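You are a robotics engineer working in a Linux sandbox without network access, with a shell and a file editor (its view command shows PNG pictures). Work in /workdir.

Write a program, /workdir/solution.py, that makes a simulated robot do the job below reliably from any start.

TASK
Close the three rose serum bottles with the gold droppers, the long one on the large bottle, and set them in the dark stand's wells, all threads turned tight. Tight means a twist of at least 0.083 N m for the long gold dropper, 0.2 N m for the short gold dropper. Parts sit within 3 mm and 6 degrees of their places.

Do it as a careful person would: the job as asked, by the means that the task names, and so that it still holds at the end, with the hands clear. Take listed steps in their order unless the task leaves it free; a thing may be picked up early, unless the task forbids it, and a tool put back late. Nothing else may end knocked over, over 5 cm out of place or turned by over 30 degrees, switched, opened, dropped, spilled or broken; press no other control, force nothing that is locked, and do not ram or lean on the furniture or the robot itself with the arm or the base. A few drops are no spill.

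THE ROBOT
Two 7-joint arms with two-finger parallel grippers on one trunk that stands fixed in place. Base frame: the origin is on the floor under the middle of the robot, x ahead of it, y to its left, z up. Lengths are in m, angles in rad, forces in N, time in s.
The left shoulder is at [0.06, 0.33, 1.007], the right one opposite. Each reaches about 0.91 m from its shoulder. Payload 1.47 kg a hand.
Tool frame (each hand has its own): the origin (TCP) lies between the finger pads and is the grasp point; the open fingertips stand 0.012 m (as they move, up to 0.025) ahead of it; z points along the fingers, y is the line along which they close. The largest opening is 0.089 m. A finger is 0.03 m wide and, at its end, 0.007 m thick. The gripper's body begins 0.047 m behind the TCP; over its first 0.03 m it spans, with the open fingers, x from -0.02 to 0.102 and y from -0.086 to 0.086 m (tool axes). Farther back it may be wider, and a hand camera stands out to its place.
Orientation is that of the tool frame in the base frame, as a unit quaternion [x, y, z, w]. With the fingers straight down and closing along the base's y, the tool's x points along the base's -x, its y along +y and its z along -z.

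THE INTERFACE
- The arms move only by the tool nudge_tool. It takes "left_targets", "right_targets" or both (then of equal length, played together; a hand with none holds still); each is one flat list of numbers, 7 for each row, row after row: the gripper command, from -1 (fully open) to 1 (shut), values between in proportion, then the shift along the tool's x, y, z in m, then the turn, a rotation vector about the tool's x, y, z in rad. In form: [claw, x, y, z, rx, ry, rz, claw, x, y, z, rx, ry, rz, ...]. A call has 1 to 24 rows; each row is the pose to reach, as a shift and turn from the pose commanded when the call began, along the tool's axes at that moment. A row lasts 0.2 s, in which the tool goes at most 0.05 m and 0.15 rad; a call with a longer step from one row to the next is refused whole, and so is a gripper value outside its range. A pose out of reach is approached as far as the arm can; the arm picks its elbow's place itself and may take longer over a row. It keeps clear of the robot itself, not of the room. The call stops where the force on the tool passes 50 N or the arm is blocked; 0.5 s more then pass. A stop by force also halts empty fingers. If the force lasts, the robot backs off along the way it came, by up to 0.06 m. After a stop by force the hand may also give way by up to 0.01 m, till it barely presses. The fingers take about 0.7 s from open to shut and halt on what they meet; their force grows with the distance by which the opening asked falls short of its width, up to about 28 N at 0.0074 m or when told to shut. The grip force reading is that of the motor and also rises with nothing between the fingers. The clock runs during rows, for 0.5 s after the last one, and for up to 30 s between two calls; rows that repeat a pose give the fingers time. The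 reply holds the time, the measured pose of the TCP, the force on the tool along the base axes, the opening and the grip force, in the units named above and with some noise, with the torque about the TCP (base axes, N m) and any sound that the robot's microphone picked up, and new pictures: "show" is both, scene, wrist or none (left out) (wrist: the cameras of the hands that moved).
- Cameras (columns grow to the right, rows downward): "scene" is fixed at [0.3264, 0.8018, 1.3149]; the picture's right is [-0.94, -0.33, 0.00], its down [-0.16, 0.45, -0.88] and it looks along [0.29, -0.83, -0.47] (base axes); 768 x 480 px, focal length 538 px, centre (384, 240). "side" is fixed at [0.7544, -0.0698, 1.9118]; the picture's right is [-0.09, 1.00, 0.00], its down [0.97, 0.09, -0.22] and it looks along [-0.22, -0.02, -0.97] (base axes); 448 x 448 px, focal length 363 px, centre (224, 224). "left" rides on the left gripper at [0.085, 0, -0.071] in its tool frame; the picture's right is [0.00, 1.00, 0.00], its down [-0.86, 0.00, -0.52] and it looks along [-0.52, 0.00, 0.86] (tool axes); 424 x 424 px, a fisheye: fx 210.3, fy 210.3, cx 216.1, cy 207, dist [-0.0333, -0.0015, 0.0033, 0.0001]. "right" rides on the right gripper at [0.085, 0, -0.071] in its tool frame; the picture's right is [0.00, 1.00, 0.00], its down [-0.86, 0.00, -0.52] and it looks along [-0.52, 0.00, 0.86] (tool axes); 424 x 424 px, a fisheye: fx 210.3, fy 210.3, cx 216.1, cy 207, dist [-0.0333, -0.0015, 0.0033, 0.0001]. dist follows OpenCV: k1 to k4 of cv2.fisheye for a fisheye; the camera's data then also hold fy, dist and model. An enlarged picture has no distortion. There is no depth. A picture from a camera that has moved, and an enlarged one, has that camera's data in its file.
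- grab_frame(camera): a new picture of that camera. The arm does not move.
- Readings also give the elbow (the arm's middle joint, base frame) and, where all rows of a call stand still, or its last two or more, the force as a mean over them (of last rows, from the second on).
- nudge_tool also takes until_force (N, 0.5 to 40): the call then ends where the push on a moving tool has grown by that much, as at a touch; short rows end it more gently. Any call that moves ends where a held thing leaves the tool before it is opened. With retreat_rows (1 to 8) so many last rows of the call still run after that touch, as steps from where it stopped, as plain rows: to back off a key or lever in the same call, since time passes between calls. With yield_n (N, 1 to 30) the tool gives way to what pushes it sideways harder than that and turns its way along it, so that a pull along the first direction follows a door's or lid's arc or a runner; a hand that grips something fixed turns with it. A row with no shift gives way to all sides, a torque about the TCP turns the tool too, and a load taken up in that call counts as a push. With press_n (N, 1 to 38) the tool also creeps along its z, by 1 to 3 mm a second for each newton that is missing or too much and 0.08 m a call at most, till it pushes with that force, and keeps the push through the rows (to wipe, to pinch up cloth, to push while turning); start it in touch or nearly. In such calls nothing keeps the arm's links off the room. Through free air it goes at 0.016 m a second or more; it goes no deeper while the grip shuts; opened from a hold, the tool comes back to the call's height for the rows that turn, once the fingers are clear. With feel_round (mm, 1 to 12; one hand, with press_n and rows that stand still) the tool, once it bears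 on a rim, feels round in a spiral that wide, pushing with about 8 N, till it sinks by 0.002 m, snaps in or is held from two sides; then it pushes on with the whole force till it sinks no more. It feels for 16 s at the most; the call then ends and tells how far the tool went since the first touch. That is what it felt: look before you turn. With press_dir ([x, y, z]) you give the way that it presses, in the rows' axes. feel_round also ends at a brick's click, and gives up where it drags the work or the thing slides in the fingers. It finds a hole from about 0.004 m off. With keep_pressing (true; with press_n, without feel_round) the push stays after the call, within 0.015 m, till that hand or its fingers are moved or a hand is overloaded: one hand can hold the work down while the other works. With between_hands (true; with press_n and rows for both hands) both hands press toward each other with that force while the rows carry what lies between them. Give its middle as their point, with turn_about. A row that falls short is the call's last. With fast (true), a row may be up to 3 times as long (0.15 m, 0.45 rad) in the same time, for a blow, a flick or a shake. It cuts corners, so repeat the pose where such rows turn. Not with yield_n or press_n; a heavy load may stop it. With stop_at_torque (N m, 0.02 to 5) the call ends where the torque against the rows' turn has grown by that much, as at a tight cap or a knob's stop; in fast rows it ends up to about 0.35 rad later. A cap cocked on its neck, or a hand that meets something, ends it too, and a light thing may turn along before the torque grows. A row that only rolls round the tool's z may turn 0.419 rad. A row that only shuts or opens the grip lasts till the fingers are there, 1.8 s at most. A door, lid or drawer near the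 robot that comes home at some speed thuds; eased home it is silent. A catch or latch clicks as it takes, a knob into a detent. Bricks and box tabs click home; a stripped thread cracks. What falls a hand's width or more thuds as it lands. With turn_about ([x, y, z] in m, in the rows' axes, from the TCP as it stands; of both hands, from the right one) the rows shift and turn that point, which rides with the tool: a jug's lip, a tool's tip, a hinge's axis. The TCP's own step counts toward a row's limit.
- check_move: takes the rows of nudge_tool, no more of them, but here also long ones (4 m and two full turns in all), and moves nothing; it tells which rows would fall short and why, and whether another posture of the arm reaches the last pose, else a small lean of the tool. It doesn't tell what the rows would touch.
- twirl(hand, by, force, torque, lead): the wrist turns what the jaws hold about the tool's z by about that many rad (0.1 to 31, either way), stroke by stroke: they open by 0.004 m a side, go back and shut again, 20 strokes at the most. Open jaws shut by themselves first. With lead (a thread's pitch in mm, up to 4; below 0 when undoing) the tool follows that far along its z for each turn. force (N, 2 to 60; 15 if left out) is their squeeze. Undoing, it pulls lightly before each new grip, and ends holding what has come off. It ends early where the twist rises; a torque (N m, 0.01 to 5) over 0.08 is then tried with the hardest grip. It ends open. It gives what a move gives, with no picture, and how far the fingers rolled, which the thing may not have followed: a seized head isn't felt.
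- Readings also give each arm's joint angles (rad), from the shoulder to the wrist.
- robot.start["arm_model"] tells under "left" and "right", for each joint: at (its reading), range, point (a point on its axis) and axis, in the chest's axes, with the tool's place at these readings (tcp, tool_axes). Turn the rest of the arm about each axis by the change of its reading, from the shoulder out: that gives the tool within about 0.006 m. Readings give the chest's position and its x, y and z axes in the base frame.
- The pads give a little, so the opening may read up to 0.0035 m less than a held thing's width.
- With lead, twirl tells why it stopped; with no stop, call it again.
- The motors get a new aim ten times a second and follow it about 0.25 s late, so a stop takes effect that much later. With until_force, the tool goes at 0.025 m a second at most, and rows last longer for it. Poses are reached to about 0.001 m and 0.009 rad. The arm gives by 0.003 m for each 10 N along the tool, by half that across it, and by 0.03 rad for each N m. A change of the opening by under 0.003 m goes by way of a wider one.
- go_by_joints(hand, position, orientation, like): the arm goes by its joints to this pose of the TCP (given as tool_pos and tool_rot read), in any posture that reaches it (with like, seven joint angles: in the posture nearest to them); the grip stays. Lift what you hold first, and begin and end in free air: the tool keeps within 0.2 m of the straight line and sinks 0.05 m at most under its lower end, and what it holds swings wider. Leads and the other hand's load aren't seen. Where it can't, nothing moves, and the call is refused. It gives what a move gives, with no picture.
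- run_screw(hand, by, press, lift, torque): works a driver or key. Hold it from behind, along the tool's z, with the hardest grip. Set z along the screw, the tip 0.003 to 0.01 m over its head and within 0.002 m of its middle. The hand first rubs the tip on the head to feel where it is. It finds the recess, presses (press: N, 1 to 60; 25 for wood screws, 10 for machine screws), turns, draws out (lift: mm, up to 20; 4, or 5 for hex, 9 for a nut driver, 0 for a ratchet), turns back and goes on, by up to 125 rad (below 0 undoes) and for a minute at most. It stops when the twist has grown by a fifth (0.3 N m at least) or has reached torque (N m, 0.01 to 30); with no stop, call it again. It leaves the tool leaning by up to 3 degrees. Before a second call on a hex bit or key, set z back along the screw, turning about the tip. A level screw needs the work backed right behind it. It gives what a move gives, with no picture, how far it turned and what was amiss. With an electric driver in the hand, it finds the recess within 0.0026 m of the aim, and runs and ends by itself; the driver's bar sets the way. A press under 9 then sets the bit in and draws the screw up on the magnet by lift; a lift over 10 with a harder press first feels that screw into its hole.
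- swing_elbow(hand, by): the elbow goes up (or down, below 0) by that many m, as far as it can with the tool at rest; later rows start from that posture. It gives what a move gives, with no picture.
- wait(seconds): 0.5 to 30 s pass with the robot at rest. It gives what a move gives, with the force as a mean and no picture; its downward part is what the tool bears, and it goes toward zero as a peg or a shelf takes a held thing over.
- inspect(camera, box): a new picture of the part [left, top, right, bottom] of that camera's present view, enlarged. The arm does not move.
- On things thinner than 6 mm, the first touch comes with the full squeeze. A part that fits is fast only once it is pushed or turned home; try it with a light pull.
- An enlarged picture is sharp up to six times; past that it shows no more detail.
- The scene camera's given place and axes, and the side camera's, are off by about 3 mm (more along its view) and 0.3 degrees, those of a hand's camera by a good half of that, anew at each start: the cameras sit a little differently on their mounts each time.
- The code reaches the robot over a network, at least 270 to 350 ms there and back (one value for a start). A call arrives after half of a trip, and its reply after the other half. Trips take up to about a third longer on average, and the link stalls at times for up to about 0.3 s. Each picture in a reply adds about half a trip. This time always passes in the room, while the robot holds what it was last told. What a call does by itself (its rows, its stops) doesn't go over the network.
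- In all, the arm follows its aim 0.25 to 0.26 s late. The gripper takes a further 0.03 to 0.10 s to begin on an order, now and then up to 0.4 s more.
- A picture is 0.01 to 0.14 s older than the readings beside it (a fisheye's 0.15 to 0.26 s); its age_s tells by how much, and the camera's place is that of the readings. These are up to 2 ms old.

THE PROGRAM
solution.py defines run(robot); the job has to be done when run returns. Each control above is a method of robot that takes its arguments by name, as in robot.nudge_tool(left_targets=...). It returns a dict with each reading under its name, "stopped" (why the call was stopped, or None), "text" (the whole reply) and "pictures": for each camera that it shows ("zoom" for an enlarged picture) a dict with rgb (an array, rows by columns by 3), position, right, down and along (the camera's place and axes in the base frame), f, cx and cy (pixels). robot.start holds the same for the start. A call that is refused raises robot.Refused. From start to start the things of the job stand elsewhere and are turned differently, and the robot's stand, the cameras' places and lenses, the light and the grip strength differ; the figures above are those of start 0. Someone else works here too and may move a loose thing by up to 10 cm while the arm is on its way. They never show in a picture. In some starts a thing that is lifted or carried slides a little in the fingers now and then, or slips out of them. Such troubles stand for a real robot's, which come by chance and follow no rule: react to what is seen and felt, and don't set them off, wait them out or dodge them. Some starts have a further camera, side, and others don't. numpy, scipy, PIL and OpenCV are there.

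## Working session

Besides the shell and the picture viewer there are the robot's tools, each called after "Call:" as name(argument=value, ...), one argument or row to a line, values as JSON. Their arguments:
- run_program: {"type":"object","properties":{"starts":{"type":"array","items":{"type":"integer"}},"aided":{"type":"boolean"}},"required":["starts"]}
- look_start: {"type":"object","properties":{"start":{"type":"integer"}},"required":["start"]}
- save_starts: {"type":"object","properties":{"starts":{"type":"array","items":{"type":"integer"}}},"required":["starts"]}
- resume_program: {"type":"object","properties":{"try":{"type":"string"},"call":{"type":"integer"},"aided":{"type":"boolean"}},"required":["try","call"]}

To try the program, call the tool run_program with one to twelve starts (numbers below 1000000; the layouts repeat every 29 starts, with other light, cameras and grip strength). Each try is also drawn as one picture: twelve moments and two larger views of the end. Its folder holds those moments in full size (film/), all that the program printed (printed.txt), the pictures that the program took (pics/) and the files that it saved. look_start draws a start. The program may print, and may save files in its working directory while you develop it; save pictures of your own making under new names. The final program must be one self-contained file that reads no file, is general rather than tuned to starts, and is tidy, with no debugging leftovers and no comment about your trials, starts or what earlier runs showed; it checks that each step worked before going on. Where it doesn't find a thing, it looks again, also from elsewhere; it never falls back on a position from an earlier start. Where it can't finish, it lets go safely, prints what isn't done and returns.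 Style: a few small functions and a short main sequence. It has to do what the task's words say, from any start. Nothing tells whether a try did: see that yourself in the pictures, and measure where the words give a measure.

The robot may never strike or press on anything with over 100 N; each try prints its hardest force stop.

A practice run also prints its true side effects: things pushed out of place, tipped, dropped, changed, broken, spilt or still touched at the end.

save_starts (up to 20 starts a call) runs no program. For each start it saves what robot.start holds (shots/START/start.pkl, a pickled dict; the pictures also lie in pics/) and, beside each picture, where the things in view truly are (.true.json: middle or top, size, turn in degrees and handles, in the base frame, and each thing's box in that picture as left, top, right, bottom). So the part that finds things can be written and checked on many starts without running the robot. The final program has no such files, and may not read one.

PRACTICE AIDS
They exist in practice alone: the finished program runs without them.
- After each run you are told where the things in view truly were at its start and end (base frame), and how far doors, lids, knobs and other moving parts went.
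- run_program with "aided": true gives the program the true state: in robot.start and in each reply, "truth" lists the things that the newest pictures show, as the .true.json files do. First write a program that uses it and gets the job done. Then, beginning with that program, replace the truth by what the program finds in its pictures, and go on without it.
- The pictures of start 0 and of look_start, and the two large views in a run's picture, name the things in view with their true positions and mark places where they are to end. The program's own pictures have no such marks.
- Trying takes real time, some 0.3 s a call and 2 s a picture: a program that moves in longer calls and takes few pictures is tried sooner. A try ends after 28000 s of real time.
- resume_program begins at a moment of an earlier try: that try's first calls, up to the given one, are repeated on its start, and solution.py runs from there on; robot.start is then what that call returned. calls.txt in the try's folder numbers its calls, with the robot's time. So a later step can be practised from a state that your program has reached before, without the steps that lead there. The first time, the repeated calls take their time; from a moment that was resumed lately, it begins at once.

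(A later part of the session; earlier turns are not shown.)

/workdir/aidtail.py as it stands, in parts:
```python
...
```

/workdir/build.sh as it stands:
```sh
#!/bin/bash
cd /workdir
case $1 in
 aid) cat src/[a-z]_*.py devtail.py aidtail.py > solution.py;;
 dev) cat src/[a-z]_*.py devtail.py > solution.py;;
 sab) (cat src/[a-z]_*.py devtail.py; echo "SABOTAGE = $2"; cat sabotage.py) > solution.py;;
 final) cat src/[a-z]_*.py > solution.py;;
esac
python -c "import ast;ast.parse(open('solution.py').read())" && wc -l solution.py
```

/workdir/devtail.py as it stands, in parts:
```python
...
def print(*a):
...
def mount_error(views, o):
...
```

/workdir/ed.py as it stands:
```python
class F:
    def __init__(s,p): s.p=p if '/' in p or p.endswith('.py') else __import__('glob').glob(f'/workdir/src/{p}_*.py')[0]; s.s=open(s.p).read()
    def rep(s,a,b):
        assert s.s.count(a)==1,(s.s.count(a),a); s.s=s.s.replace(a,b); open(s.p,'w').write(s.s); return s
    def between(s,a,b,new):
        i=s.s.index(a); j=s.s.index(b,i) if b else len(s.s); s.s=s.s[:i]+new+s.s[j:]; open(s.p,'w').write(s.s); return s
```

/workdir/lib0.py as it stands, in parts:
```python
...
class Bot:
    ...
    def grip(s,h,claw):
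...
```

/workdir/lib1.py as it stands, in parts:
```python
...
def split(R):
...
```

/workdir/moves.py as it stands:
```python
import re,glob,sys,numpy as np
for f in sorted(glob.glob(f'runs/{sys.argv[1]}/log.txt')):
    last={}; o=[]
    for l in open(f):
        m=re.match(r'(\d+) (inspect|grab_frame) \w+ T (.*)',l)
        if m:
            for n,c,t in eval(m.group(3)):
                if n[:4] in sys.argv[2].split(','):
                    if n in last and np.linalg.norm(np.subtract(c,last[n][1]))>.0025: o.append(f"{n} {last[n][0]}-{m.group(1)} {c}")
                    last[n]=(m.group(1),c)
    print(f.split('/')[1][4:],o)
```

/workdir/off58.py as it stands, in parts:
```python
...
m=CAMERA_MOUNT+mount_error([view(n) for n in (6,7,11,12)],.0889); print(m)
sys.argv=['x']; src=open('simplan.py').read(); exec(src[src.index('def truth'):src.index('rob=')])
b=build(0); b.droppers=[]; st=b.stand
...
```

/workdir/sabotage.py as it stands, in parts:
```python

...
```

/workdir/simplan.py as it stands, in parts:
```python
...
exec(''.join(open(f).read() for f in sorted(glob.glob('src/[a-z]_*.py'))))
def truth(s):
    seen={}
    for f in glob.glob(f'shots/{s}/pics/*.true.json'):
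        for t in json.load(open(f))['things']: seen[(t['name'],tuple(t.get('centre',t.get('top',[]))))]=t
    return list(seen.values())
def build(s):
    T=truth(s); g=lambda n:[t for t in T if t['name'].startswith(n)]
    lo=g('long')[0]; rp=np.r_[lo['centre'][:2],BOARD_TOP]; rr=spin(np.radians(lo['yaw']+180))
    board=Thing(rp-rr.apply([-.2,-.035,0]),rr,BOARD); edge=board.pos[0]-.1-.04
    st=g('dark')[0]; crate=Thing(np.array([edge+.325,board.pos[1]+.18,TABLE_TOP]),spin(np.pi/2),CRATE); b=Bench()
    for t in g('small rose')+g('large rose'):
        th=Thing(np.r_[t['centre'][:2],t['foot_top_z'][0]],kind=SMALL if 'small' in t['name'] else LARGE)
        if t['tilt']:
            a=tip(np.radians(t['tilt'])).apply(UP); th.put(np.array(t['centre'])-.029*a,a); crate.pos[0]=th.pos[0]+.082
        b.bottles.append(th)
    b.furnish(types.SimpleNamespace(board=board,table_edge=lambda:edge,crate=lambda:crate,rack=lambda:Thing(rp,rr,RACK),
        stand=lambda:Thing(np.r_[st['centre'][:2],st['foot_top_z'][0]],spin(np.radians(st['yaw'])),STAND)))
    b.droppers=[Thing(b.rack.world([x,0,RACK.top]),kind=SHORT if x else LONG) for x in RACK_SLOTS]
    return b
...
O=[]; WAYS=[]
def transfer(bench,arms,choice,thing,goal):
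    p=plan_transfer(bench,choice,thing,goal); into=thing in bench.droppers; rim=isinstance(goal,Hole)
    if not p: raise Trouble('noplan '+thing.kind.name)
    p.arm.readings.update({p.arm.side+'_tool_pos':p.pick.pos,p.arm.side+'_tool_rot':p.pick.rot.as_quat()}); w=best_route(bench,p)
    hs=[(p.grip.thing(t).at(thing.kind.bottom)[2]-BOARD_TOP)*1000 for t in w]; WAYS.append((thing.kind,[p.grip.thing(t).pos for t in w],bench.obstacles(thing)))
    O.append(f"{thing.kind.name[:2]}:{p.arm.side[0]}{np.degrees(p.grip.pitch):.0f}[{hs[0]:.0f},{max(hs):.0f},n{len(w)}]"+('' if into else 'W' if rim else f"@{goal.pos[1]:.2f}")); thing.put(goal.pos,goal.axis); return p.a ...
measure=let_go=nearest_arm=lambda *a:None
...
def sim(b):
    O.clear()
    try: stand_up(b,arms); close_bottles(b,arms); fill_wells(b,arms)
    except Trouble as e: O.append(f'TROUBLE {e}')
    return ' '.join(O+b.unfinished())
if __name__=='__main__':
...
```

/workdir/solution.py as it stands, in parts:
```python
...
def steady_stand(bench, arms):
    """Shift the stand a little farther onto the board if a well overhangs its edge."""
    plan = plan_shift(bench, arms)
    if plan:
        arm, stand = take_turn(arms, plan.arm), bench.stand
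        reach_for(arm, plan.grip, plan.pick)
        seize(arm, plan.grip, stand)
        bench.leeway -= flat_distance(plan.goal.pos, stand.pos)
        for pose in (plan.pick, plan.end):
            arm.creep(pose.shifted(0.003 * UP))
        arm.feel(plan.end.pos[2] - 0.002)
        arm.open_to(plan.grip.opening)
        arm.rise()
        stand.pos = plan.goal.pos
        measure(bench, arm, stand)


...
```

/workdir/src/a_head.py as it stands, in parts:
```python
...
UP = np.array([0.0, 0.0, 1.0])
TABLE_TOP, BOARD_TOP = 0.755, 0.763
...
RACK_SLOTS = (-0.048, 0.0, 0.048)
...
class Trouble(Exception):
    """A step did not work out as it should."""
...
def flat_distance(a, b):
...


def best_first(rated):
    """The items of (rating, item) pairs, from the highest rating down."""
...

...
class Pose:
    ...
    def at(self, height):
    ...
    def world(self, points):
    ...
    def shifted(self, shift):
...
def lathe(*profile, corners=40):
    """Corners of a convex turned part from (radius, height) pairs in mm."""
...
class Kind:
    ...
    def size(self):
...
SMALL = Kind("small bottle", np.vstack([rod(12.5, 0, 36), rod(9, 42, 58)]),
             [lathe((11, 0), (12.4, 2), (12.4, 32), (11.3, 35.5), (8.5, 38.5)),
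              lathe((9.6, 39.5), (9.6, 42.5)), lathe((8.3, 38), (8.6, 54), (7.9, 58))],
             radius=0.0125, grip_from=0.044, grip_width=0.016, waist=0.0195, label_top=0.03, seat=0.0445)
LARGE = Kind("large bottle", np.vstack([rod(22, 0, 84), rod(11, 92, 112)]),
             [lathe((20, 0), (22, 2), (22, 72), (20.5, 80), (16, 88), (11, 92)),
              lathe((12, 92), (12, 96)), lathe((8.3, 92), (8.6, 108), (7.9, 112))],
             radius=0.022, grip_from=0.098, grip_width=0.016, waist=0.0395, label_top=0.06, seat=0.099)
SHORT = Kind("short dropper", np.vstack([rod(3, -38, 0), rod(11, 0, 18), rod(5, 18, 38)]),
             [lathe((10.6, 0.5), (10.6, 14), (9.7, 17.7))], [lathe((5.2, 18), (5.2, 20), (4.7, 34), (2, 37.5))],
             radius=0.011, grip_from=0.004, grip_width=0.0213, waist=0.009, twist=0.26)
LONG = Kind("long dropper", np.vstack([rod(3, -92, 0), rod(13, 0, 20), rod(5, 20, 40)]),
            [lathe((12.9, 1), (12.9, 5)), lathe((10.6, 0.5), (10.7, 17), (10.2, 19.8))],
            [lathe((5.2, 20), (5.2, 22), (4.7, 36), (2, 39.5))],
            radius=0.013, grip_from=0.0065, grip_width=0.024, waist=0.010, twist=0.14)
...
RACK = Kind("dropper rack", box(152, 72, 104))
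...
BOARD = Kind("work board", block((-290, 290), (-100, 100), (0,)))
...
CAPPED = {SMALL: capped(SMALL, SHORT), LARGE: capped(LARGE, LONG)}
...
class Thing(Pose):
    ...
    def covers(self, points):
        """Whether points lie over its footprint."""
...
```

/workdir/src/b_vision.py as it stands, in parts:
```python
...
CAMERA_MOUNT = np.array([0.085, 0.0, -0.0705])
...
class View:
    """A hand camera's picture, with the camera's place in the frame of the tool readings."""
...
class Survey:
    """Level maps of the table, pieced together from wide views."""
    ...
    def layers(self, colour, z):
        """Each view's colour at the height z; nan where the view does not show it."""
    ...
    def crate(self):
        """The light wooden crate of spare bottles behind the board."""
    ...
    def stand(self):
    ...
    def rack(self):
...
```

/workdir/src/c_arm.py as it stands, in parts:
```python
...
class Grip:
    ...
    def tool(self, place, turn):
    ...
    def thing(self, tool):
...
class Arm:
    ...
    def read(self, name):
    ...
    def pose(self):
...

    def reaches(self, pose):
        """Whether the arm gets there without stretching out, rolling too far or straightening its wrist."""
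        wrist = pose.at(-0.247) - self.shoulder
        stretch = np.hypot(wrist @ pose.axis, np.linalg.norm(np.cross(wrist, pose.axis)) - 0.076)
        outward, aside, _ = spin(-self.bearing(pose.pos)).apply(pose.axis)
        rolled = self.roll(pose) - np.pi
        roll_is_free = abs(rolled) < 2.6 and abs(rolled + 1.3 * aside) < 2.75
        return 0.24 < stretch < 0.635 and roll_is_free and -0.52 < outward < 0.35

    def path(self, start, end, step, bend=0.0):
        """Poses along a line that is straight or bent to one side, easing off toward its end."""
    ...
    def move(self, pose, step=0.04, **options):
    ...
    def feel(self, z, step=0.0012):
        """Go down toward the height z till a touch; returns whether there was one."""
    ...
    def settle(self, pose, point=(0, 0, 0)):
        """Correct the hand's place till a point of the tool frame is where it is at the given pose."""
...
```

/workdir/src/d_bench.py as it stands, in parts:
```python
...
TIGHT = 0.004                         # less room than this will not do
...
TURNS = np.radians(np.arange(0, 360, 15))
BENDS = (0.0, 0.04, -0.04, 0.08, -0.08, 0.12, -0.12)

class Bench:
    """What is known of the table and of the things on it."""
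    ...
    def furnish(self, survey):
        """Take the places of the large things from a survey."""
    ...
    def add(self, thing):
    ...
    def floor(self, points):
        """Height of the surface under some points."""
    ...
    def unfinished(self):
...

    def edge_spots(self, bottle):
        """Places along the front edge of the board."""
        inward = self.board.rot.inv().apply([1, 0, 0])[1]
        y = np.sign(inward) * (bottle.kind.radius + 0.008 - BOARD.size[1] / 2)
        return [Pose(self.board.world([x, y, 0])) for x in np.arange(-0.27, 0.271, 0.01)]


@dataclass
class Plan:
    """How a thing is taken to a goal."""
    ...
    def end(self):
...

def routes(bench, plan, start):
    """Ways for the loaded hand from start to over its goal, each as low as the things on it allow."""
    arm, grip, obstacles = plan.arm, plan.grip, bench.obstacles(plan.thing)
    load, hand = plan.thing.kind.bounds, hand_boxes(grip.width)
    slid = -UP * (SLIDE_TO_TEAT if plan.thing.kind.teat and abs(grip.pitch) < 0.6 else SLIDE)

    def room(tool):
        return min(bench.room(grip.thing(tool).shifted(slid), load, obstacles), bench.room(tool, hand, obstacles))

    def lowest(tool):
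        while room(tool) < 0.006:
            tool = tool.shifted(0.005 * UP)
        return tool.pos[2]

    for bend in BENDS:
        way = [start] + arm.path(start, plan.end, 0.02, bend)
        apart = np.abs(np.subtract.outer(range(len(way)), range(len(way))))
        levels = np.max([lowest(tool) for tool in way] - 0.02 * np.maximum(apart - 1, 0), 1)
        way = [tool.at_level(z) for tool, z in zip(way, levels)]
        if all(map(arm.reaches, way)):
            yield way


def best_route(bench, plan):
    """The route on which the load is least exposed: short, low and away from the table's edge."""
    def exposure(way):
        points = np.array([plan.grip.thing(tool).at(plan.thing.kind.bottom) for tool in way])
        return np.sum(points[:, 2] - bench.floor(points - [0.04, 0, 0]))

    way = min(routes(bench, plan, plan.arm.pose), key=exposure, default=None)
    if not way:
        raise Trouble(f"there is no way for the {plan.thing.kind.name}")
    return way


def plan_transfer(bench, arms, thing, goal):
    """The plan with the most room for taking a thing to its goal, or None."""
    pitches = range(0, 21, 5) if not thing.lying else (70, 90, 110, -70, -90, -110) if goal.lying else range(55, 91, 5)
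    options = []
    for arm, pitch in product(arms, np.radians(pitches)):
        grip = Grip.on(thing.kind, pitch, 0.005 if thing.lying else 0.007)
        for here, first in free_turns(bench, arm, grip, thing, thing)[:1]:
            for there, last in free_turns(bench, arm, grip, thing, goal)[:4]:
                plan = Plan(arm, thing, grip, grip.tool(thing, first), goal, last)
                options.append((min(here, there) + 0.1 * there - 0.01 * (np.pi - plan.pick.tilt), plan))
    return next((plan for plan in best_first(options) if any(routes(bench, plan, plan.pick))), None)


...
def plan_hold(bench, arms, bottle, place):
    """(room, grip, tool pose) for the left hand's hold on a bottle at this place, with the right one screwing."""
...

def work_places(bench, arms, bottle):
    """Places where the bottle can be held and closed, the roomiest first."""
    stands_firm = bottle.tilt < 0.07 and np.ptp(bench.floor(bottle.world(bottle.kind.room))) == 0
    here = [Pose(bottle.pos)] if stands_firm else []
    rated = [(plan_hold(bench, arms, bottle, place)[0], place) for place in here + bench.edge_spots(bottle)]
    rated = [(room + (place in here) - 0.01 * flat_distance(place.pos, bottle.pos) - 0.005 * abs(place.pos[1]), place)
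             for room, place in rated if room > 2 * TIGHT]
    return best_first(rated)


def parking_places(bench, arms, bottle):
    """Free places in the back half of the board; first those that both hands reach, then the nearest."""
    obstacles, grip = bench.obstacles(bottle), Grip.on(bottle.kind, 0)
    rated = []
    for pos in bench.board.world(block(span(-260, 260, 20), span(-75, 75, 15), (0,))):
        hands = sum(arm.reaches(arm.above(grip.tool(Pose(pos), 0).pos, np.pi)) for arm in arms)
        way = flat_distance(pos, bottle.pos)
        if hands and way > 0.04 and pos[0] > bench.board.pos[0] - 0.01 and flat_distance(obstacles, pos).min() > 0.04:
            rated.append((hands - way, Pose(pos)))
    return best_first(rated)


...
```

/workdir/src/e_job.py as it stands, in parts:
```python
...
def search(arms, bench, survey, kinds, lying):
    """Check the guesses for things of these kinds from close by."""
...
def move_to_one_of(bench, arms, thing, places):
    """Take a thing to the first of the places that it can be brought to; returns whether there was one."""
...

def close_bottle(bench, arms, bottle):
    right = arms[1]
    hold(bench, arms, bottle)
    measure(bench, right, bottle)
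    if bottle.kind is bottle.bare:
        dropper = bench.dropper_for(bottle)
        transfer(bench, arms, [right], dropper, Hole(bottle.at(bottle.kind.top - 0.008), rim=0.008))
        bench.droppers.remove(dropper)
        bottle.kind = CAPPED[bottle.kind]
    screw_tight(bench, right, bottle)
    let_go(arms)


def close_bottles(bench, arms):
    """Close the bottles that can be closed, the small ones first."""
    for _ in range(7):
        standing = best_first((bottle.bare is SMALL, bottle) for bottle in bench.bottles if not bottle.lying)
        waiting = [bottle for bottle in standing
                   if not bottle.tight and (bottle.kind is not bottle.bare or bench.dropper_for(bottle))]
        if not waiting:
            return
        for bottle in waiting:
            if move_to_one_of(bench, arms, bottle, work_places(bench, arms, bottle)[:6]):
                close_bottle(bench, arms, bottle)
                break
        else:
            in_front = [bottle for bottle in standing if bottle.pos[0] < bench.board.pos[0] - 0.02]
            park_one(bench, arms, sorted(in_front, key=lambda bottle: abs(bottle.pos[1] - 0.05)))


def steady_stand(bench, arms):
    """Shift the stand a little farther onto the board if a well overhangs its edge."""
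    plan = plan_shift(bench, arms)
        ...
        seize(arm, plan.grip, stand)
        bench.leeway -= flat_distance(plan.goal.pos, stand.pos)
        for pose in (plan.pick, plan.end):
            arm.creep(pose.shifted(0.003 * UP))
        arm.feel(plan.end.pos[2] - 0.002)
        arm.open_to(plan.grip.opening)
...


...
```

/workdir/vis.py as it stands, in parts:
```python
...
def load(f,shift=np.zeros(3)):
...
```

View /workdir/runs/023_start86/film.png

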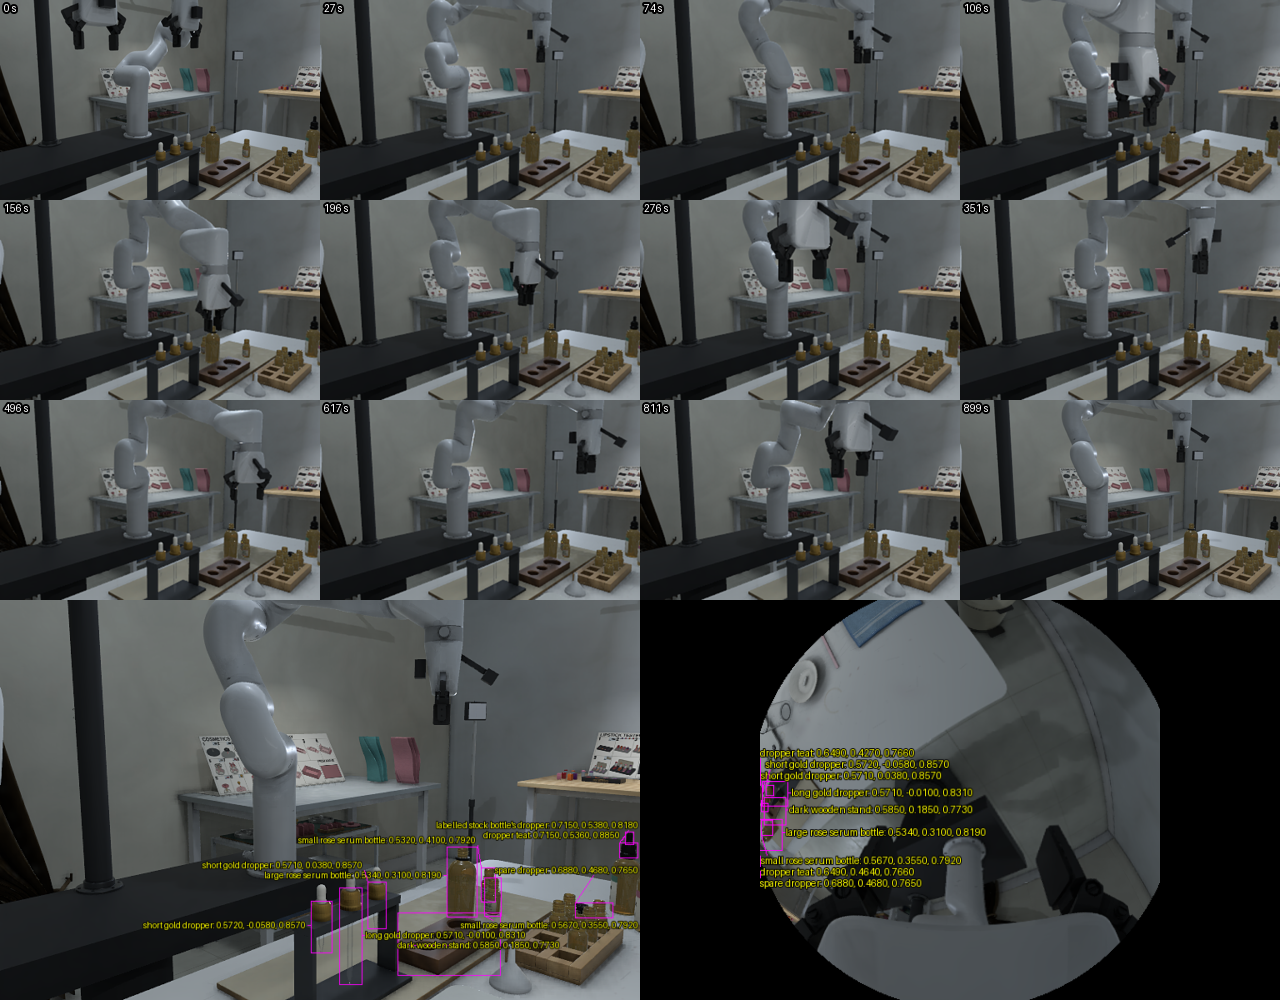

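View /workdir/runs/023_start87/film.png

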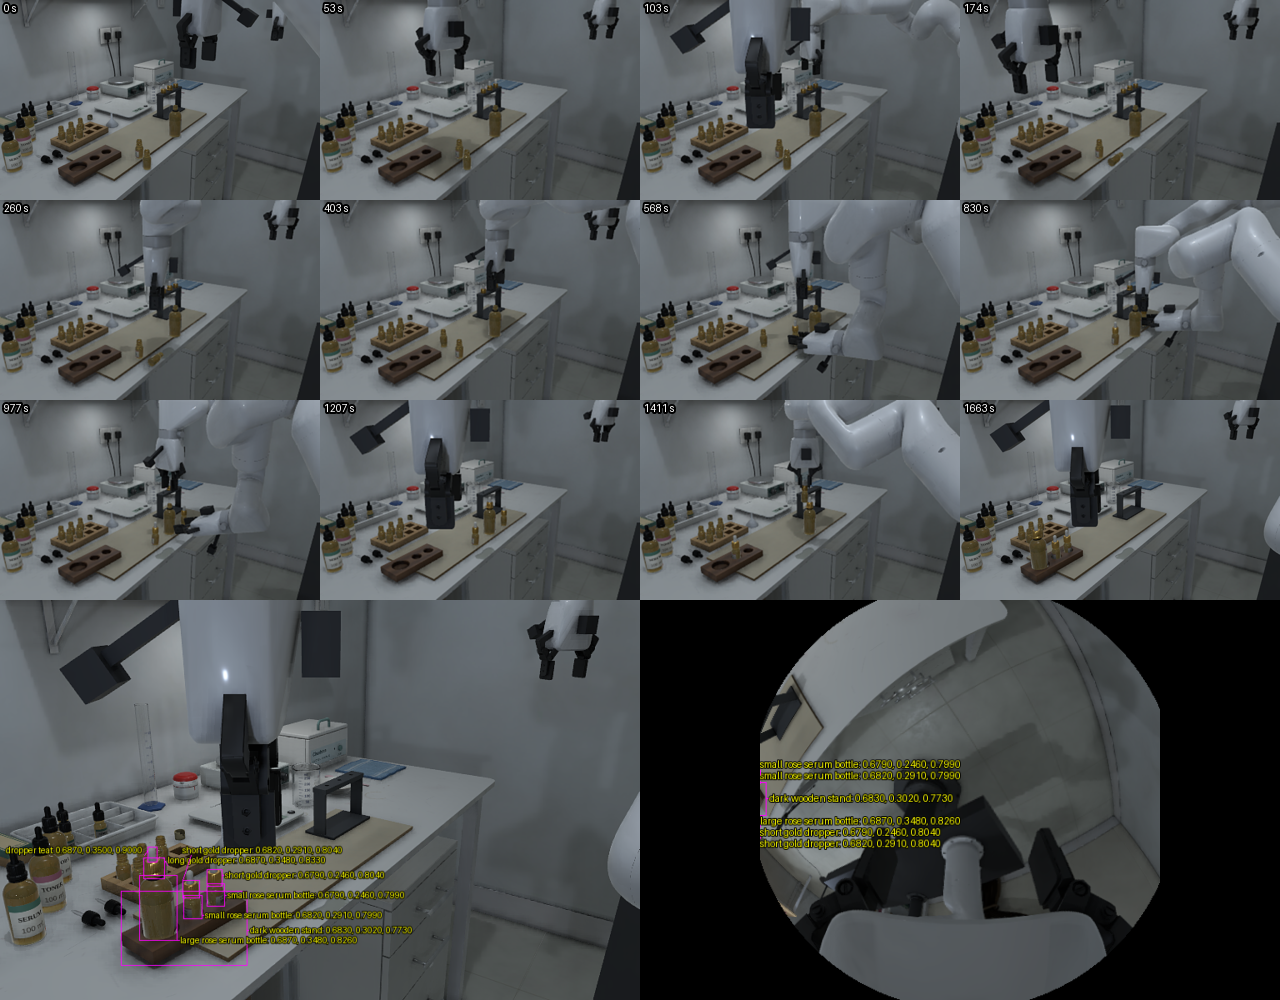

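```bash
cd /workdir && cat > offl.py <<'E'
import sys,glob,json,types,os
exec(''.join(open(f).read() for f in sorted(glob.glob('src/[a-z]_*.py'))))
np.set_printoptions(precision=4,suppress=True,linewidth=160); warnings.simplefilter('ignore')
def pics(R): return sorted(((int(os.path.basename(f).split('_')[0]),f[:-5].split('_')[-1],f) for f in glob.glob(R+'/pics/*.json')))
def view(f,mount=CAMERA_MOUNT):
    p=json.load(open(f)); p['rgb']=cv2.imread(f[:-4]+'png')[...,::-1]
    v=View(p,np.zeros(3),mount); tcp=np.array(p['position'])-v.tool.apply([.085,0,-.071]); return View(p,tcp,mount)
def survey(R,k=0):
    P=[p for p in pics(R) if p[0]>0]; Z=[f for n,c,f in P if c=='zoom']
    m={h:CAMERA_MOUNT+mount_error([view(f) for f in Z[i:i+4]],.0889) for h,i in (('left',0),('right',4))}
    W=[(c,f) for n,c,f in P if c in m][10*k:10*k+10]
    return Survey([view(f,m[c]) for c,f in W]),m
rob=types.SimpleNamespace(start={'pictures':{'left':0,'right':0}})
arms=[Arm(rob,h,{}) for h in('left','right')]
E
cat > t.py <<'E'
exec(open('offl.py').read())
s,m=survey('runs/023_start86'); b=Bench(); b.furnish(s)
print('board',b.board.pos,np.degrees(b.board.rot.as_rotvec()),'edge',b.edge,'crate',b.crate.pos,'rack',b.rack.pos,'stand',b.stand.pos)
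b.bottles=[Thing(np.array(p),kind=k) for p,k in (((.511,.24,.763),LARGE),((.567,.355,.763),SMALL),((.45,.285,.763),SMALL))]
b.droppers=[Thing(b.rack.world([x,0,RACK.top]),kind=SHORT if x else LONG) for x in RACK_SLOTS]
for bt in b.bottles[::2]:
    print(bt.kind.name,[(float(round(p.pos[1],2)),round(plan_hold(b,arms,bt,p)[0]*1000)) for p in b.edge_spots(bt) if p.pos[1]<.2])
    print([(p.pos,bool(plan_transfer(b,arms,bt,p))) for p in work_places(b,arms,bt)[:6]])
def im(v,lo,hi): return np.clip((np.nan_to_num(v)-lo)/(hi-lo)*255,0,255).astype(np.uint8)
y=np.nanmedian(s.layers(yellow,BOARD_TOP),0); d=np.nanmedian(s.layers(dark,TABLE_TOP),0)
cv2.imwrite('v/m.png',np.vstack([im(y,-.1,.3),im(d,-1.1,-.2)]))
E
python t.py
```

```text
board [0.536 0.188 0.763] [ 0.  0. 91.] edge 0.38200000000000006 crate [0.704 0.296 0.755] rack [ 0.572 -0.01   0.763] stand [0.5857 0.1849 0.762 ]
large bottle [(-0.08, 4), (-0.07, 4), (-0.06, 4), (-0.05, 5), (-0.04, 5), (-0.03, 5), (-0.02, 5), (-0.01, 5), (-0.0, 5), (0.01, 6), (0.02, 6), (0.03, 6), (0.04, 6), (0.05, 6), (0.06, 6), (0.07, 6), (0.08, 7), (0.09, 7), (0.1, 7), (0.11, 7), (0.12, 7), (0.13, 7), (0.14, 8), (0.15, 8), (0.16, 8), (0.17, 8), (0.18, -1000), (0.19, -1000), (0.2, -1000)]
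[(array([0.4664, 0.1668, 0.763 ]), True)]
small bottle [(-0.08, 5), (-0.07, -3), (-0.06, -3), (-0.05, -3), (-0.04, -2), (-0.03, 4), (-0.02, -3), (-0.01, -4), (-0.0, -4), (0.01, -1), (0.02, 2), (0.03, -3), (0.04, -3), (0.05, -3), (0.06, 0), (0.07, 8), (0.08, 5), (0.09, 7), (0.1, 8), (0.11, 9), (0.12, 9), (0.13, 9), (0.14, 9), (0.15, 9), (0.16, -1000), (0.17, -1000), (0.18, -1000), (0.19, -1000), (0.2, -1000)]
[(array([0.4572, 0.1466, 0.763 ]), True), (array([0.4574, 0.1366, 0.763 ]), True), (array([0.4576, 0.1266, 0.763 ]), True), (array([0.4577, 0.1166, 0.763 ]), True), (array([0.4579, 0.1066, 0.763 ]), True), (array([0.4581, 0.0966, 0.763 ]), True)]
```

View /workdir/v/m.png

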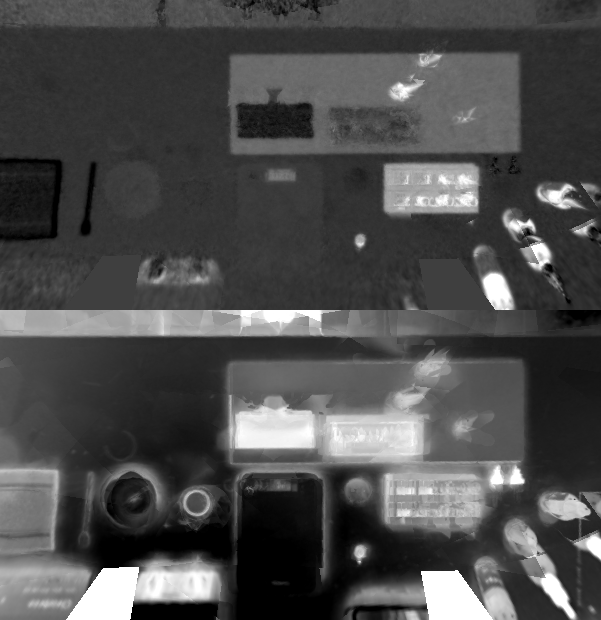

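```bash
cd /workdir && grep -H -m1 BENCH runs/01[0-9]_*/log.txt runs/021*/log.txt | python -c "
import sys,re,collections
G=collections.defaultdict(set)
for l in sys.stdin:
    s=int(re.search(r'start(\d+)',l)[1]); x=float(re.search(r'board \[ *([\d.]+)',l)[1]); e=float(re.search(r'edge ([\d.]+)',l)[1]); G[s%29].add((round((x-.1-e)*1000),e))
print(sorted((k,sorted(v)) for k,v in G.items()))"
cat > t.py <<'E'
exec(open('offl.py').read())
ims=[]
for R in ('runs/023_start87','runs/023_start85'):
    P=[p for p in pics(R) if p[0]>0]
    for i,(n,c,f) in enumerate(P):
        if c=='left' and P[i-1][1]=='zoom' and i>10:
            row=[]
            for n2,_,f2 in P[i-4:i]:
                im=cv2.resize(cv2.imread(f2[:-4]+'png'),(190,190)); cv2.putText(im,f'{R[-2:]}:{n2}',(3,15),0,.5,(0,255,255),1); row.append(im)
            print(R,n,[np.round(view(f2).tcp,3).tolist() for _,_,f2 in P[i-2:i]]); ims.append(np.hstack(row))
if len(ims)%2: ims.append(0*ims[0])
cv2.imwrite('v/m.png',np.vstack([np.hstack(ims[i:i+2]) for i in range(0,len(ims),2)]))
E
python t.py; awk '{c=$4; if(c=="grab_frame" && last>12) print prev; if(c=="grab_frame") last=0; else last++; prev=$0}' runs/023_start87/calls.txt
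```

```text
[(0, [(46, 0.53)]), (1, [(36, 0.48)]), (2, [(44, 0.53)]), (3, [(22, 0.43)]), (4, [(38, 0.43)]), (5, [(22, 0.48)]), (6, [(26, 0.482)]), (7, [(24, 0.48)]), (8, [(26, 0.53)]), (9, [(36, 0.53)]), (10, [(26, 0.53)]), (11, [(46, 0.38)]), (12, [(42, 0.53), (44, 0.528)]), (13, [(38, 0.43)]), (14, [(30, 0.528)]), (15, [(34, 0.53)]), (16, [(30, 0.48)]), (17, [(36, 0.432), (38, 0.43)]), (18, [(46, 0.53)]), (19, [(32, 0.48)]), (20, [(26, 0.43)]), (21, [(44, 0.53)]), (22, [(48, 0.48)]), (23, [(40, 0.43)]), (28, [(54, 0.382)])]
runs/023_start87 100 [[0.545, 0.224, 0.955], [0.546, 0.225, 0.954]]
runs/023_start87 181 [[0.683, 0.186, 0.811], [0.684, 0.186, 0.808]]
runs/023_start87 564 [[0.682, 0.309, 0.956], [0.68, 0.311, 0.954]]
runs/023_start87 667 [[0.59, -0.083, 0.954], [0.64, -0.018, 0.952]]
runs/023_start85 381 [[0.646, 0.004, 0.954], [0.645, 0.002, 0.954]]
20 50.3 s nudge_tool
77 174.2 s nudge_tool
148 331.1 s nudge_tool
507 1210.1 s nudge_tool
607 1430.2 s nudge_tool
```

View /workdir/v/m.png

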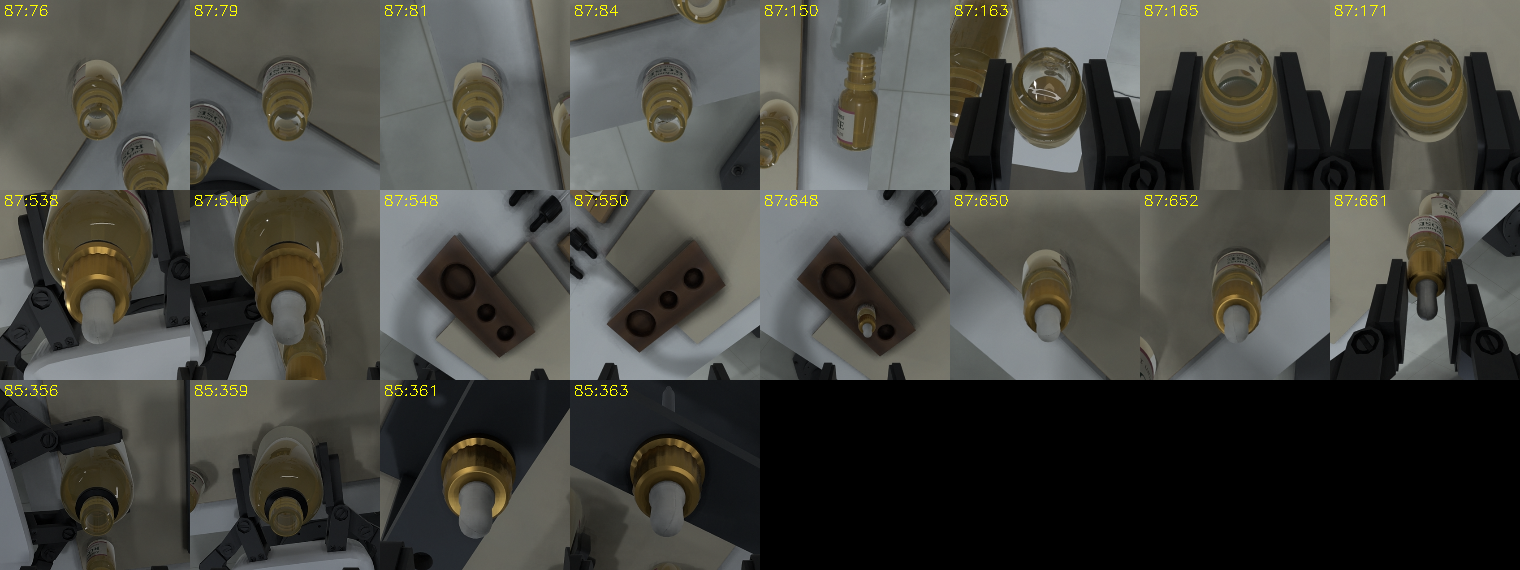

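```bash
cd /workdir && cp -r src old/src_022 && python - <<'E'
from ed import F
s=F('simplan.py')
s.rep("edge=board.pos[0]-.1-.04","edge=board.pos[0]-.1-GAP.get(s,40)/1000-float(os.environ.get('MORE',0))")
s.rep("def truth(s):","import os\nGAP={0:46,1:36,2:44,3:22,4:38,5:22,6:26,7:24,8:26,9:36,10:26,11:46,12:43,13:38,14:30,15:34,16:30,17:37,18:46,19:32,20:26,21:44,22:48,23:40,28:56}\nRISK=[0,0,0]\ndef truth(s):")
s.rep("sorted(glob.glob('src/[a-z]_*.py'))","sorted(glob.glob(__import__('os').environ.get('SRC','src')+'/[a-z]_*.py'))")
s.rep("""    O.append(f"{thing.kind.name[:2]}:""","""    if thing.kind in CAPPED and not thing.lying:
        for t in w:
            f=p.grip.thing(t).pos; ring=f+lathe((1000*thing.kind.radius+3,0),corners=12); fl=bench.floor(ring)
            RISK[0]+=1; RISK[1]+=np.ptp(fl)>0 and f[2]-fl.max()<.025; RISK[2]+=f[2]-fl.max()>=.025
    O.append(f"{thing.kind.name[:2]}:""")
s.rep("    O.clear()\n","    O.clear(); RISK[:]=0,0,0\n")
s.rep("return ' '.join(O+b.unfinished())","return 'R %d %d %d '%tuple(RISK)+' '.join(O+b.unfinished())")
d=F('d')
d.between("    def edge_spots","@dataclass\nclass Plan",'''    def edge_spots(self, bottle, margin):
        """Places along the front edge of the board."""
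        inward = self.board.rot.inv().apply([1, 0, 0])[1]
        y = np.sign(inward) * (bottle.kind.radius + margin - BOARD.size[1] / 2)
        return [Pose(self.board.world([x, y, 0])) for x in np.arange(-0.27, 0.271, 0.01)]


''')
d.between("def work_places","def parking_places",'''def work_places(bench, arms, bottle):
    """Places where the bottle can be held and closed, the roomiest first; right at the edge only if that helps."""
    stands_firm = bottle.tilt < 0.07 and np.ptp(bench.floor(bottle.world(bottle.kind.room))) == 0
    groups = {1.0: [Pose(bottle.pos)] * int(stands_firm), 0.0: bench.edge_spots(bottle, 0.008),
              -0.003: bench.edge_spots(bottle, 0.0)}
    rated = []
    for bonus, places in groups.items():
        for place in places:
            room = plan_hold(bench, arms, bottle, place)[0]
            if room > 2 * TIGHT:
                way = flat_distance(place.pos, bottle.pos)
                rated.append((room + bonus - 0.02 * way - 0.005 * abs(place.pos[1]), place))
    return best_first(rated)


''')
d.between("def best_route","def plan_transfer",'''def best_route(bench, plan):
    """The route on which the load is least exposed: short, low and away from the edges of the board and the table."""
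    def exposure(way):
        points = np.array([plan.grip.thing(tool).at(plan.thing.kind.bottom) for tool in way])
        floors = bench.floor(points[:, None] + lathe((1000 * plan.thing.kind.radius + 4, 0), corners=12))
        return np.sum(points[:, 2] - bench.floor(points - [0.04, 0, 0]) + 0.06 * (np.ptp(floors, axis=1) > 0))

    way = min(routes(bench, plan, plan.arm.pose, spare=0.004), key=exposure, default=None)
    if not way:
        raise Trouble(f"there is no way for the {plan.thing.kind.name}")
    return way


''')
d.rep("def routes(bench, plan, start):","def routes(bench, plan, start, spare=0.0):")
d.rep("if all(map(arm.reaches, way)):","if all(arm.reaches(tool, spare) for tool in way):")
c=F('c')
c.rep('''    def reaches(self, pose):
        """Whether the arm gets there without stretching out, rolling too far or straightening its wrist."""''','''    def reaches(self, pose, spare=0.0):
        """Whether the arm gets there without stretching out, rolling too far or straightening its wrist.

        spare is the part of the reserve of reach that may be used."""''')
c.rep("stretch < 0.635 and","stretch < 0.635 + spare and")
e=F('e')
e.rep('''        standing = best_first((bottle.bare is SMALL, bottle) for bottle in bench.bottles if not bottle.lying)''',
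'''        standing = best_first((2 * (bottle.bare is SMALL) + bench.board.covers(bottle.pos), bottle)
                              for bottle in bench.bottles if not bottle.lying)''')
e.rep('''"""Close the bottles that can be closed, the small ones first."""''','''"""Close the bottles that can be closed: the small ones first, and those on the board before those beside it."""''')
e.between("        bench.leeway -= flat","        arm.feel(plan.end.pos[2] - 0.002)",'''        try:
            arm.settle(plan.pick.shifted(0.005 * UP))
            arm.move(plan.end.shifted(0.005 * UP), 0.005, until_force=10)
        finally:
            bench.leeway -= flat_distance(arm.pose.pos, plan.pick.pos)
''')
E
grep -n "0.635\|stretch" kin.py lib*.py moves.py 2>/dev/null | head -5
(SRC=old/src_022 timeout 500 python simplan.py $(seq 0 28) > v/A.txt & timeout 500 python simplan.py $(seq 0 28) > v/B.txt; wait)
for f in A B; do awk '{a+=$3;b+=$4;c+=$5} END{print NR,a,b,c}' v/$f.txt; grep -c PARK v/$f.txt; grep "TROUBLE\|not " v/$f.txt | cut -c1-200; done; paste <(cut -d' ' -f1-5 v/A.txt) <(cut -d' ' -f3-5 v/B.txt) | tr '\n' ';'
```

```text
29 1362 71 436
5
28 R 54 11 19 sm:l0[15,55,n21]@0.14 H8 sh:r0[138,138,n20] sm:l0[15,100,n14]@0.07 H8 sh:r0[138,138,n9] PARK sm:l0[30,50,n26]@0.31 PARK sm:l0[30,50,n19]@0.31 PARK la:l0[15,15,n19]@0.37 PARK TROUBLE ther
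29 1325 41 449
3
0 R 45 7 1	50 6 1;1 R 48 1 13	48 1 13;2 R 35 1 13	45 2 13;3 R 78 14 26	74 1 29;4 R 19 0 0	19 0 0;5 R 40 2 7	40 2 7;6 R 47 0 30	47 0 30;7 R 48 3 0	48 3 0;8 R 44 2 21	44 2 21;9 R 52 1 27	52 1 27;10 R 42 0 0	42 0 0;11 R 21 0 0	21 0 0;12 R 50 1 29	50 1 29;13 R 83 3 51	70 3 47;14 R 59 0 22	59 0 14;15 R 56 6 27	61 2 26;16 R 53 0 22	55 0 27;17 R 59 0 0	59 1 0;18 R 49 0 31	49 0 31;19 R 45 4 0	44 3 0;20 R 14 1 0	14 1 0;21 R 25 6 0	25 4 0;22 R 31 1 0	37 2 19;23 R 62 0 25	60 0 25;24 R 56 2 21	35 0 12;25 R 80 2 35	59 2 21;26 R 18 0 0	17 0 0;27 R 49 3 16	39 3 13;28 R 54 11 19	62 1 44;
```

```bash
cd /workdir && rm -rf v/s1 v/s2 && cp -r src v/s1 && cp -r src v/s2 && python - <<'E'
from ed import F
F('/workdir/v/s1/d_bench.py').rep("0.12, -0.12)","0.12, -0.12, 0.02, -0.02, 0.06, -0.06, 0.16, -0.16)")
F('/workdir/v/s2/e_job.py').rep('''                close_bottle(bench, arms, bottle)
                break''','''                close_bottle(bench, arms, bottle)
                if len(waiting) > 1:
                    move_to_one_of(bench, arms, bottle, parking_places(bench, arms, bottle)[:12])
                break''')
E
(SRC=v/s1 timeout 560 python simplan.py $(seq 0 28) > v/C.txt & SRC=v/s2 timeout 560 python simplan.py $(seq 0 28) > v/D.txt; wait)
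for f in C D; do awk '{a+=$3;b+=$4;c+=$5} END{print NR,a,b,c}' v/$f.txt; grep -c PARK v/$f.txt; grep "TROUBLE\|not " v/$f.txt | cut -c1-200; done; paste <(cut -d' ' -f1-5 v/B.txt) <(cut -d' ' -f3-5 v/D.txt) | tr '\n' ';'; echo; sed -n '4p;7p;14p;19p;29p' v/D.txt
```

```text
29 1308 45 415
3
29 1086 60 347
0
0 R 50 6 1	29 6 0;1 R 48 1 13	32 1 11;2 R 45 2 13	38 2 0;3 R 74 1 29	61 1 19;4 R 19 0 0	20 0 0;5 R 40 2 7	29 6 0;6 R 47 0 30	40 0 26;7 R 48 3 0	46 3 0;8 R 44 2 21	42 2 20;9 R 52 1 27	48 1 22;10 R 42 0 0	27 0 0;11 R 21 0 0	16 0 0;12 R 50 1 29	38 2 15;13 R 70 3 47	71 3 50;14 R 59 0 14	43 0 26;15 R 61 2 26	40 2 12;16 R 55 0 27	40 2 7;17 R 59 1 0	58 2 8;18 R 49 0 31	33 0 22;19 R 44 3 0	22 3 0;20 R 14 1 0	14 1 0;21 R 25 4 0	30 3 0;22 R 37 2 19	30 2 10;23 R 60 0 25	42 0 21;24 R 35 0 12	30 0 12;25 R 59 2 21	66 2 33;26 R 17 0 0	27 0 13;27 R 39 3 13	29 3 5;28 R 62 1 44	45 13 15;
3 R 61 1 19 sm:l0[15,40,n37]@-0.04 H12 sh:r0[136,136,n13] sm:r0[30,30,n12]@0.00 sm:r0[15,15,n3]@0.02 H12 sh:r0[136,138,n11] sm:r0[30,30,n7]@0.06 la:l0[15,40,n21]@0.01 H12 lo:r0[137,147,n12] sm:l0[30,52,n20]W sm:r0[33,54,n7]W la:l0[30,55,n18]W 10s
6 R 40 0 26 sm:l0[15,40,n19]@0.12 H12 sh:r0[138,139,n22] sm:l0[30,70,n14]@0.05 sm:l0[15,15,n4]@0.06 H12 sh:r0[136,138,n11] sm:l5[30,55,n16]@0.05 la:l0[15,40,n17]@0.09 H12 lo:r0[137,147,n13] sm:l0[32,54,n10]W sm:l5[31,121,n15]W la:l0[51,54,n7]W 9s
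13 R 71 3 50 sm:l0[15,40,n19]@0.02 H10 sh:r0[137,138,n18] sm:r0[50,50,n10]@0.02 sm:l0[15,40,n18]@0.02 H10 sh:r0[139,139,n10] sm:l0[50,50,n11]@0.08 la:l0[15,40,n34]@-0.03 H12 lo:r0[137,147,n9] sm:r0[32,55,n9]W sm:l0[32,75,n8]W la:l0[51,54,n7]W 9s
18 R 33 0 22 sm:l0[15,15,n3]@0.02 H12 sh:r5[137,157,n15] sm:l10[30,30,n7]@0.00 sm:l0[15,40,n16]@0.02 H12 sh:r10[136,136,n13] sm:l5[30,55,n15]@0.20 la:l0[20,40,n14]@0.01 H12 lo:r10[137,147,n11] sm:l5[30,55,n9]W sm:l5[33,55,n6]W la:l0[32,54,n8]W 11s
28 R 45 13 15 sm:l0[15,40,n26]@0.13 H12 sh:r0[137,157,n15] sm:l0[30,50,n23]@0.31 sm:l0[15,15,n11]@0.13 H12 sh:r0[136,138,n11] sm:l0[30,50,n20]@0.31 la:l0[15,15,n8]@0.15 H12 lo:r0[137,147,n13] sm:l0[32,55,n11]W sm:l0[30,52,n22]W la:l0[31,76,n11]W 8s
```

```bash
cd /workdir && python - <<'E'
from ed import F
F('d').between("def work_places","def parking_places",'''def work_places(bench, arms, bottle):
    """Places where the bottle can be held and closed: its own, then the roomiest and nearest along the front edge."""
    def rated(places, bonus):
        for place in places:
            room = plan_hold(bench, arms, bottle, place)[0]
            if room > 2 * TIGHT:
                yield room + bonus - 0.02 * flat_distance(place.pos, bottle.pos) - 0.005 * abs(place.pos[1]), place

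    stands_firm = bottle.tilt < 0.07 and np.ptp(bench.floor(bottle.world(bottle.kind.room))) == 0
    return best_first([*rated([Pose(bottle.pos)] if stands_firm else [], 1),
                       *rated(bench.edge_spots(bottle, 0.008), 0), *rated(bench.edge_spots(bottle, 0), -0.002)])


''')
F('d').rep('"""Places along the front edge of the board."""','"""Places along the front edge of the board, with this margin to it."""')
F('e').rep('''            arm.settle(plan.pick.shifted(0.005 * UP))
            arm.move(plan.end.shifted(0.005 * UP), 0.005, until_force=10)
''','''            for pose in (plan.pick, plan.end):
                arm.move(pose.shifted(0.005 * UP), 0.005, until_force=10)
''')
F('e').rep('''"""Close the bottles that can be closed: the small ones first, and those on the board before those beside it."""''','''"""Close the bottles that can be closed: small before large, those on the board before those beside it."""''')
E
(timeout 500 python simplan.py $(seq 0 2 28) > v/A.txt & (timeout 500 python simplan.py $(seq 1 2 27); MORE=0.006 python simplan.py 28 22) > v/B.txt; wait)
cat v/A.txt v/B.txt | grep -c "W.*W.*W"; grep "TROUBLE\|not " v/A.txt v/B.txt | cut -c1-200; tail -2 v/B.txt | cut -c1-260; tail -1 v/A.txt | cut -c1-260
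./build.sh final; awk 'length>120' solution.py; sed -n '/^def steady_stand/,/^def fill_wells/p' solution.py; cp solution.py old/final_024.py
```

```text
31
28 R 61 2 47 sm:l0[15,40,n26]@0.13 H10 sh:r0[137,157,n15] sm:l0[65,105,n19]@0.07 H10 sh:r0[139,139,n10] la:l0[15,100,n16]@0.00 H8 lo:r0[137,147,n8] sm:l0[31,55,n12]W sm:l0[31,54,n10]W la:l0[30,101,n22]W 8s
22 R 34 3 8 sm:l5[15,15,n12]@-0.06 H12 sh:r0[136,155,n13] sm:r0[15,15,n6]@0.11 H11 sh:r0[137,138,n17] la:l0[15,40,n16]@0.03 H12 lo:r0[137,147,n15] sm:l5[31,55,n11]W sm:r5[31,101,n13]W la:l0[31,54,n10]W 8s
28 R 62 1 44 sm:l0[15,40,n26]@0.13 H12 sh:r0[137,157,n15] sm:l0[70,130,n19]@0.07 H8 sh:r0[138,138,n9] la:l0[15,100,n17]@-0.01 H12 lo:r0[137,147,n8] sm:l0[31,55,n12]W sm:l0[31,54,n10]W la:l0[30,101,n23]W 8s
1393 solution.py
def steady_stand(bench, arms):
    """Shift the stand a little farther onto the board if a well overhangs its edge."""
    plan = plan_shift(bench, arms)
    if plan:
        arm, stand = take_turn(arms, plan.arm), bench.stand
        reach_for(arm, plan.grip, plan.pick)
        seize(arm, plan.grip, stand)
        try:
            for pose in (plan.pick, plan.end):
                arm.move(pose.shifted(0.005 * UP), 0.005, until_force=10)
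        finally:
            bench.leeway -= flat_distance(arm.pose.pos, plan.pick.pos)
        arm.feel(plan.end.pos[2] - 0.002)
        arm.open_to(plan.grip.opening)
        arm.rise()
        stand.pos = plan.goal.pos
        measure(bench, arm, stand)


def fill_wells(bench, arms):
```

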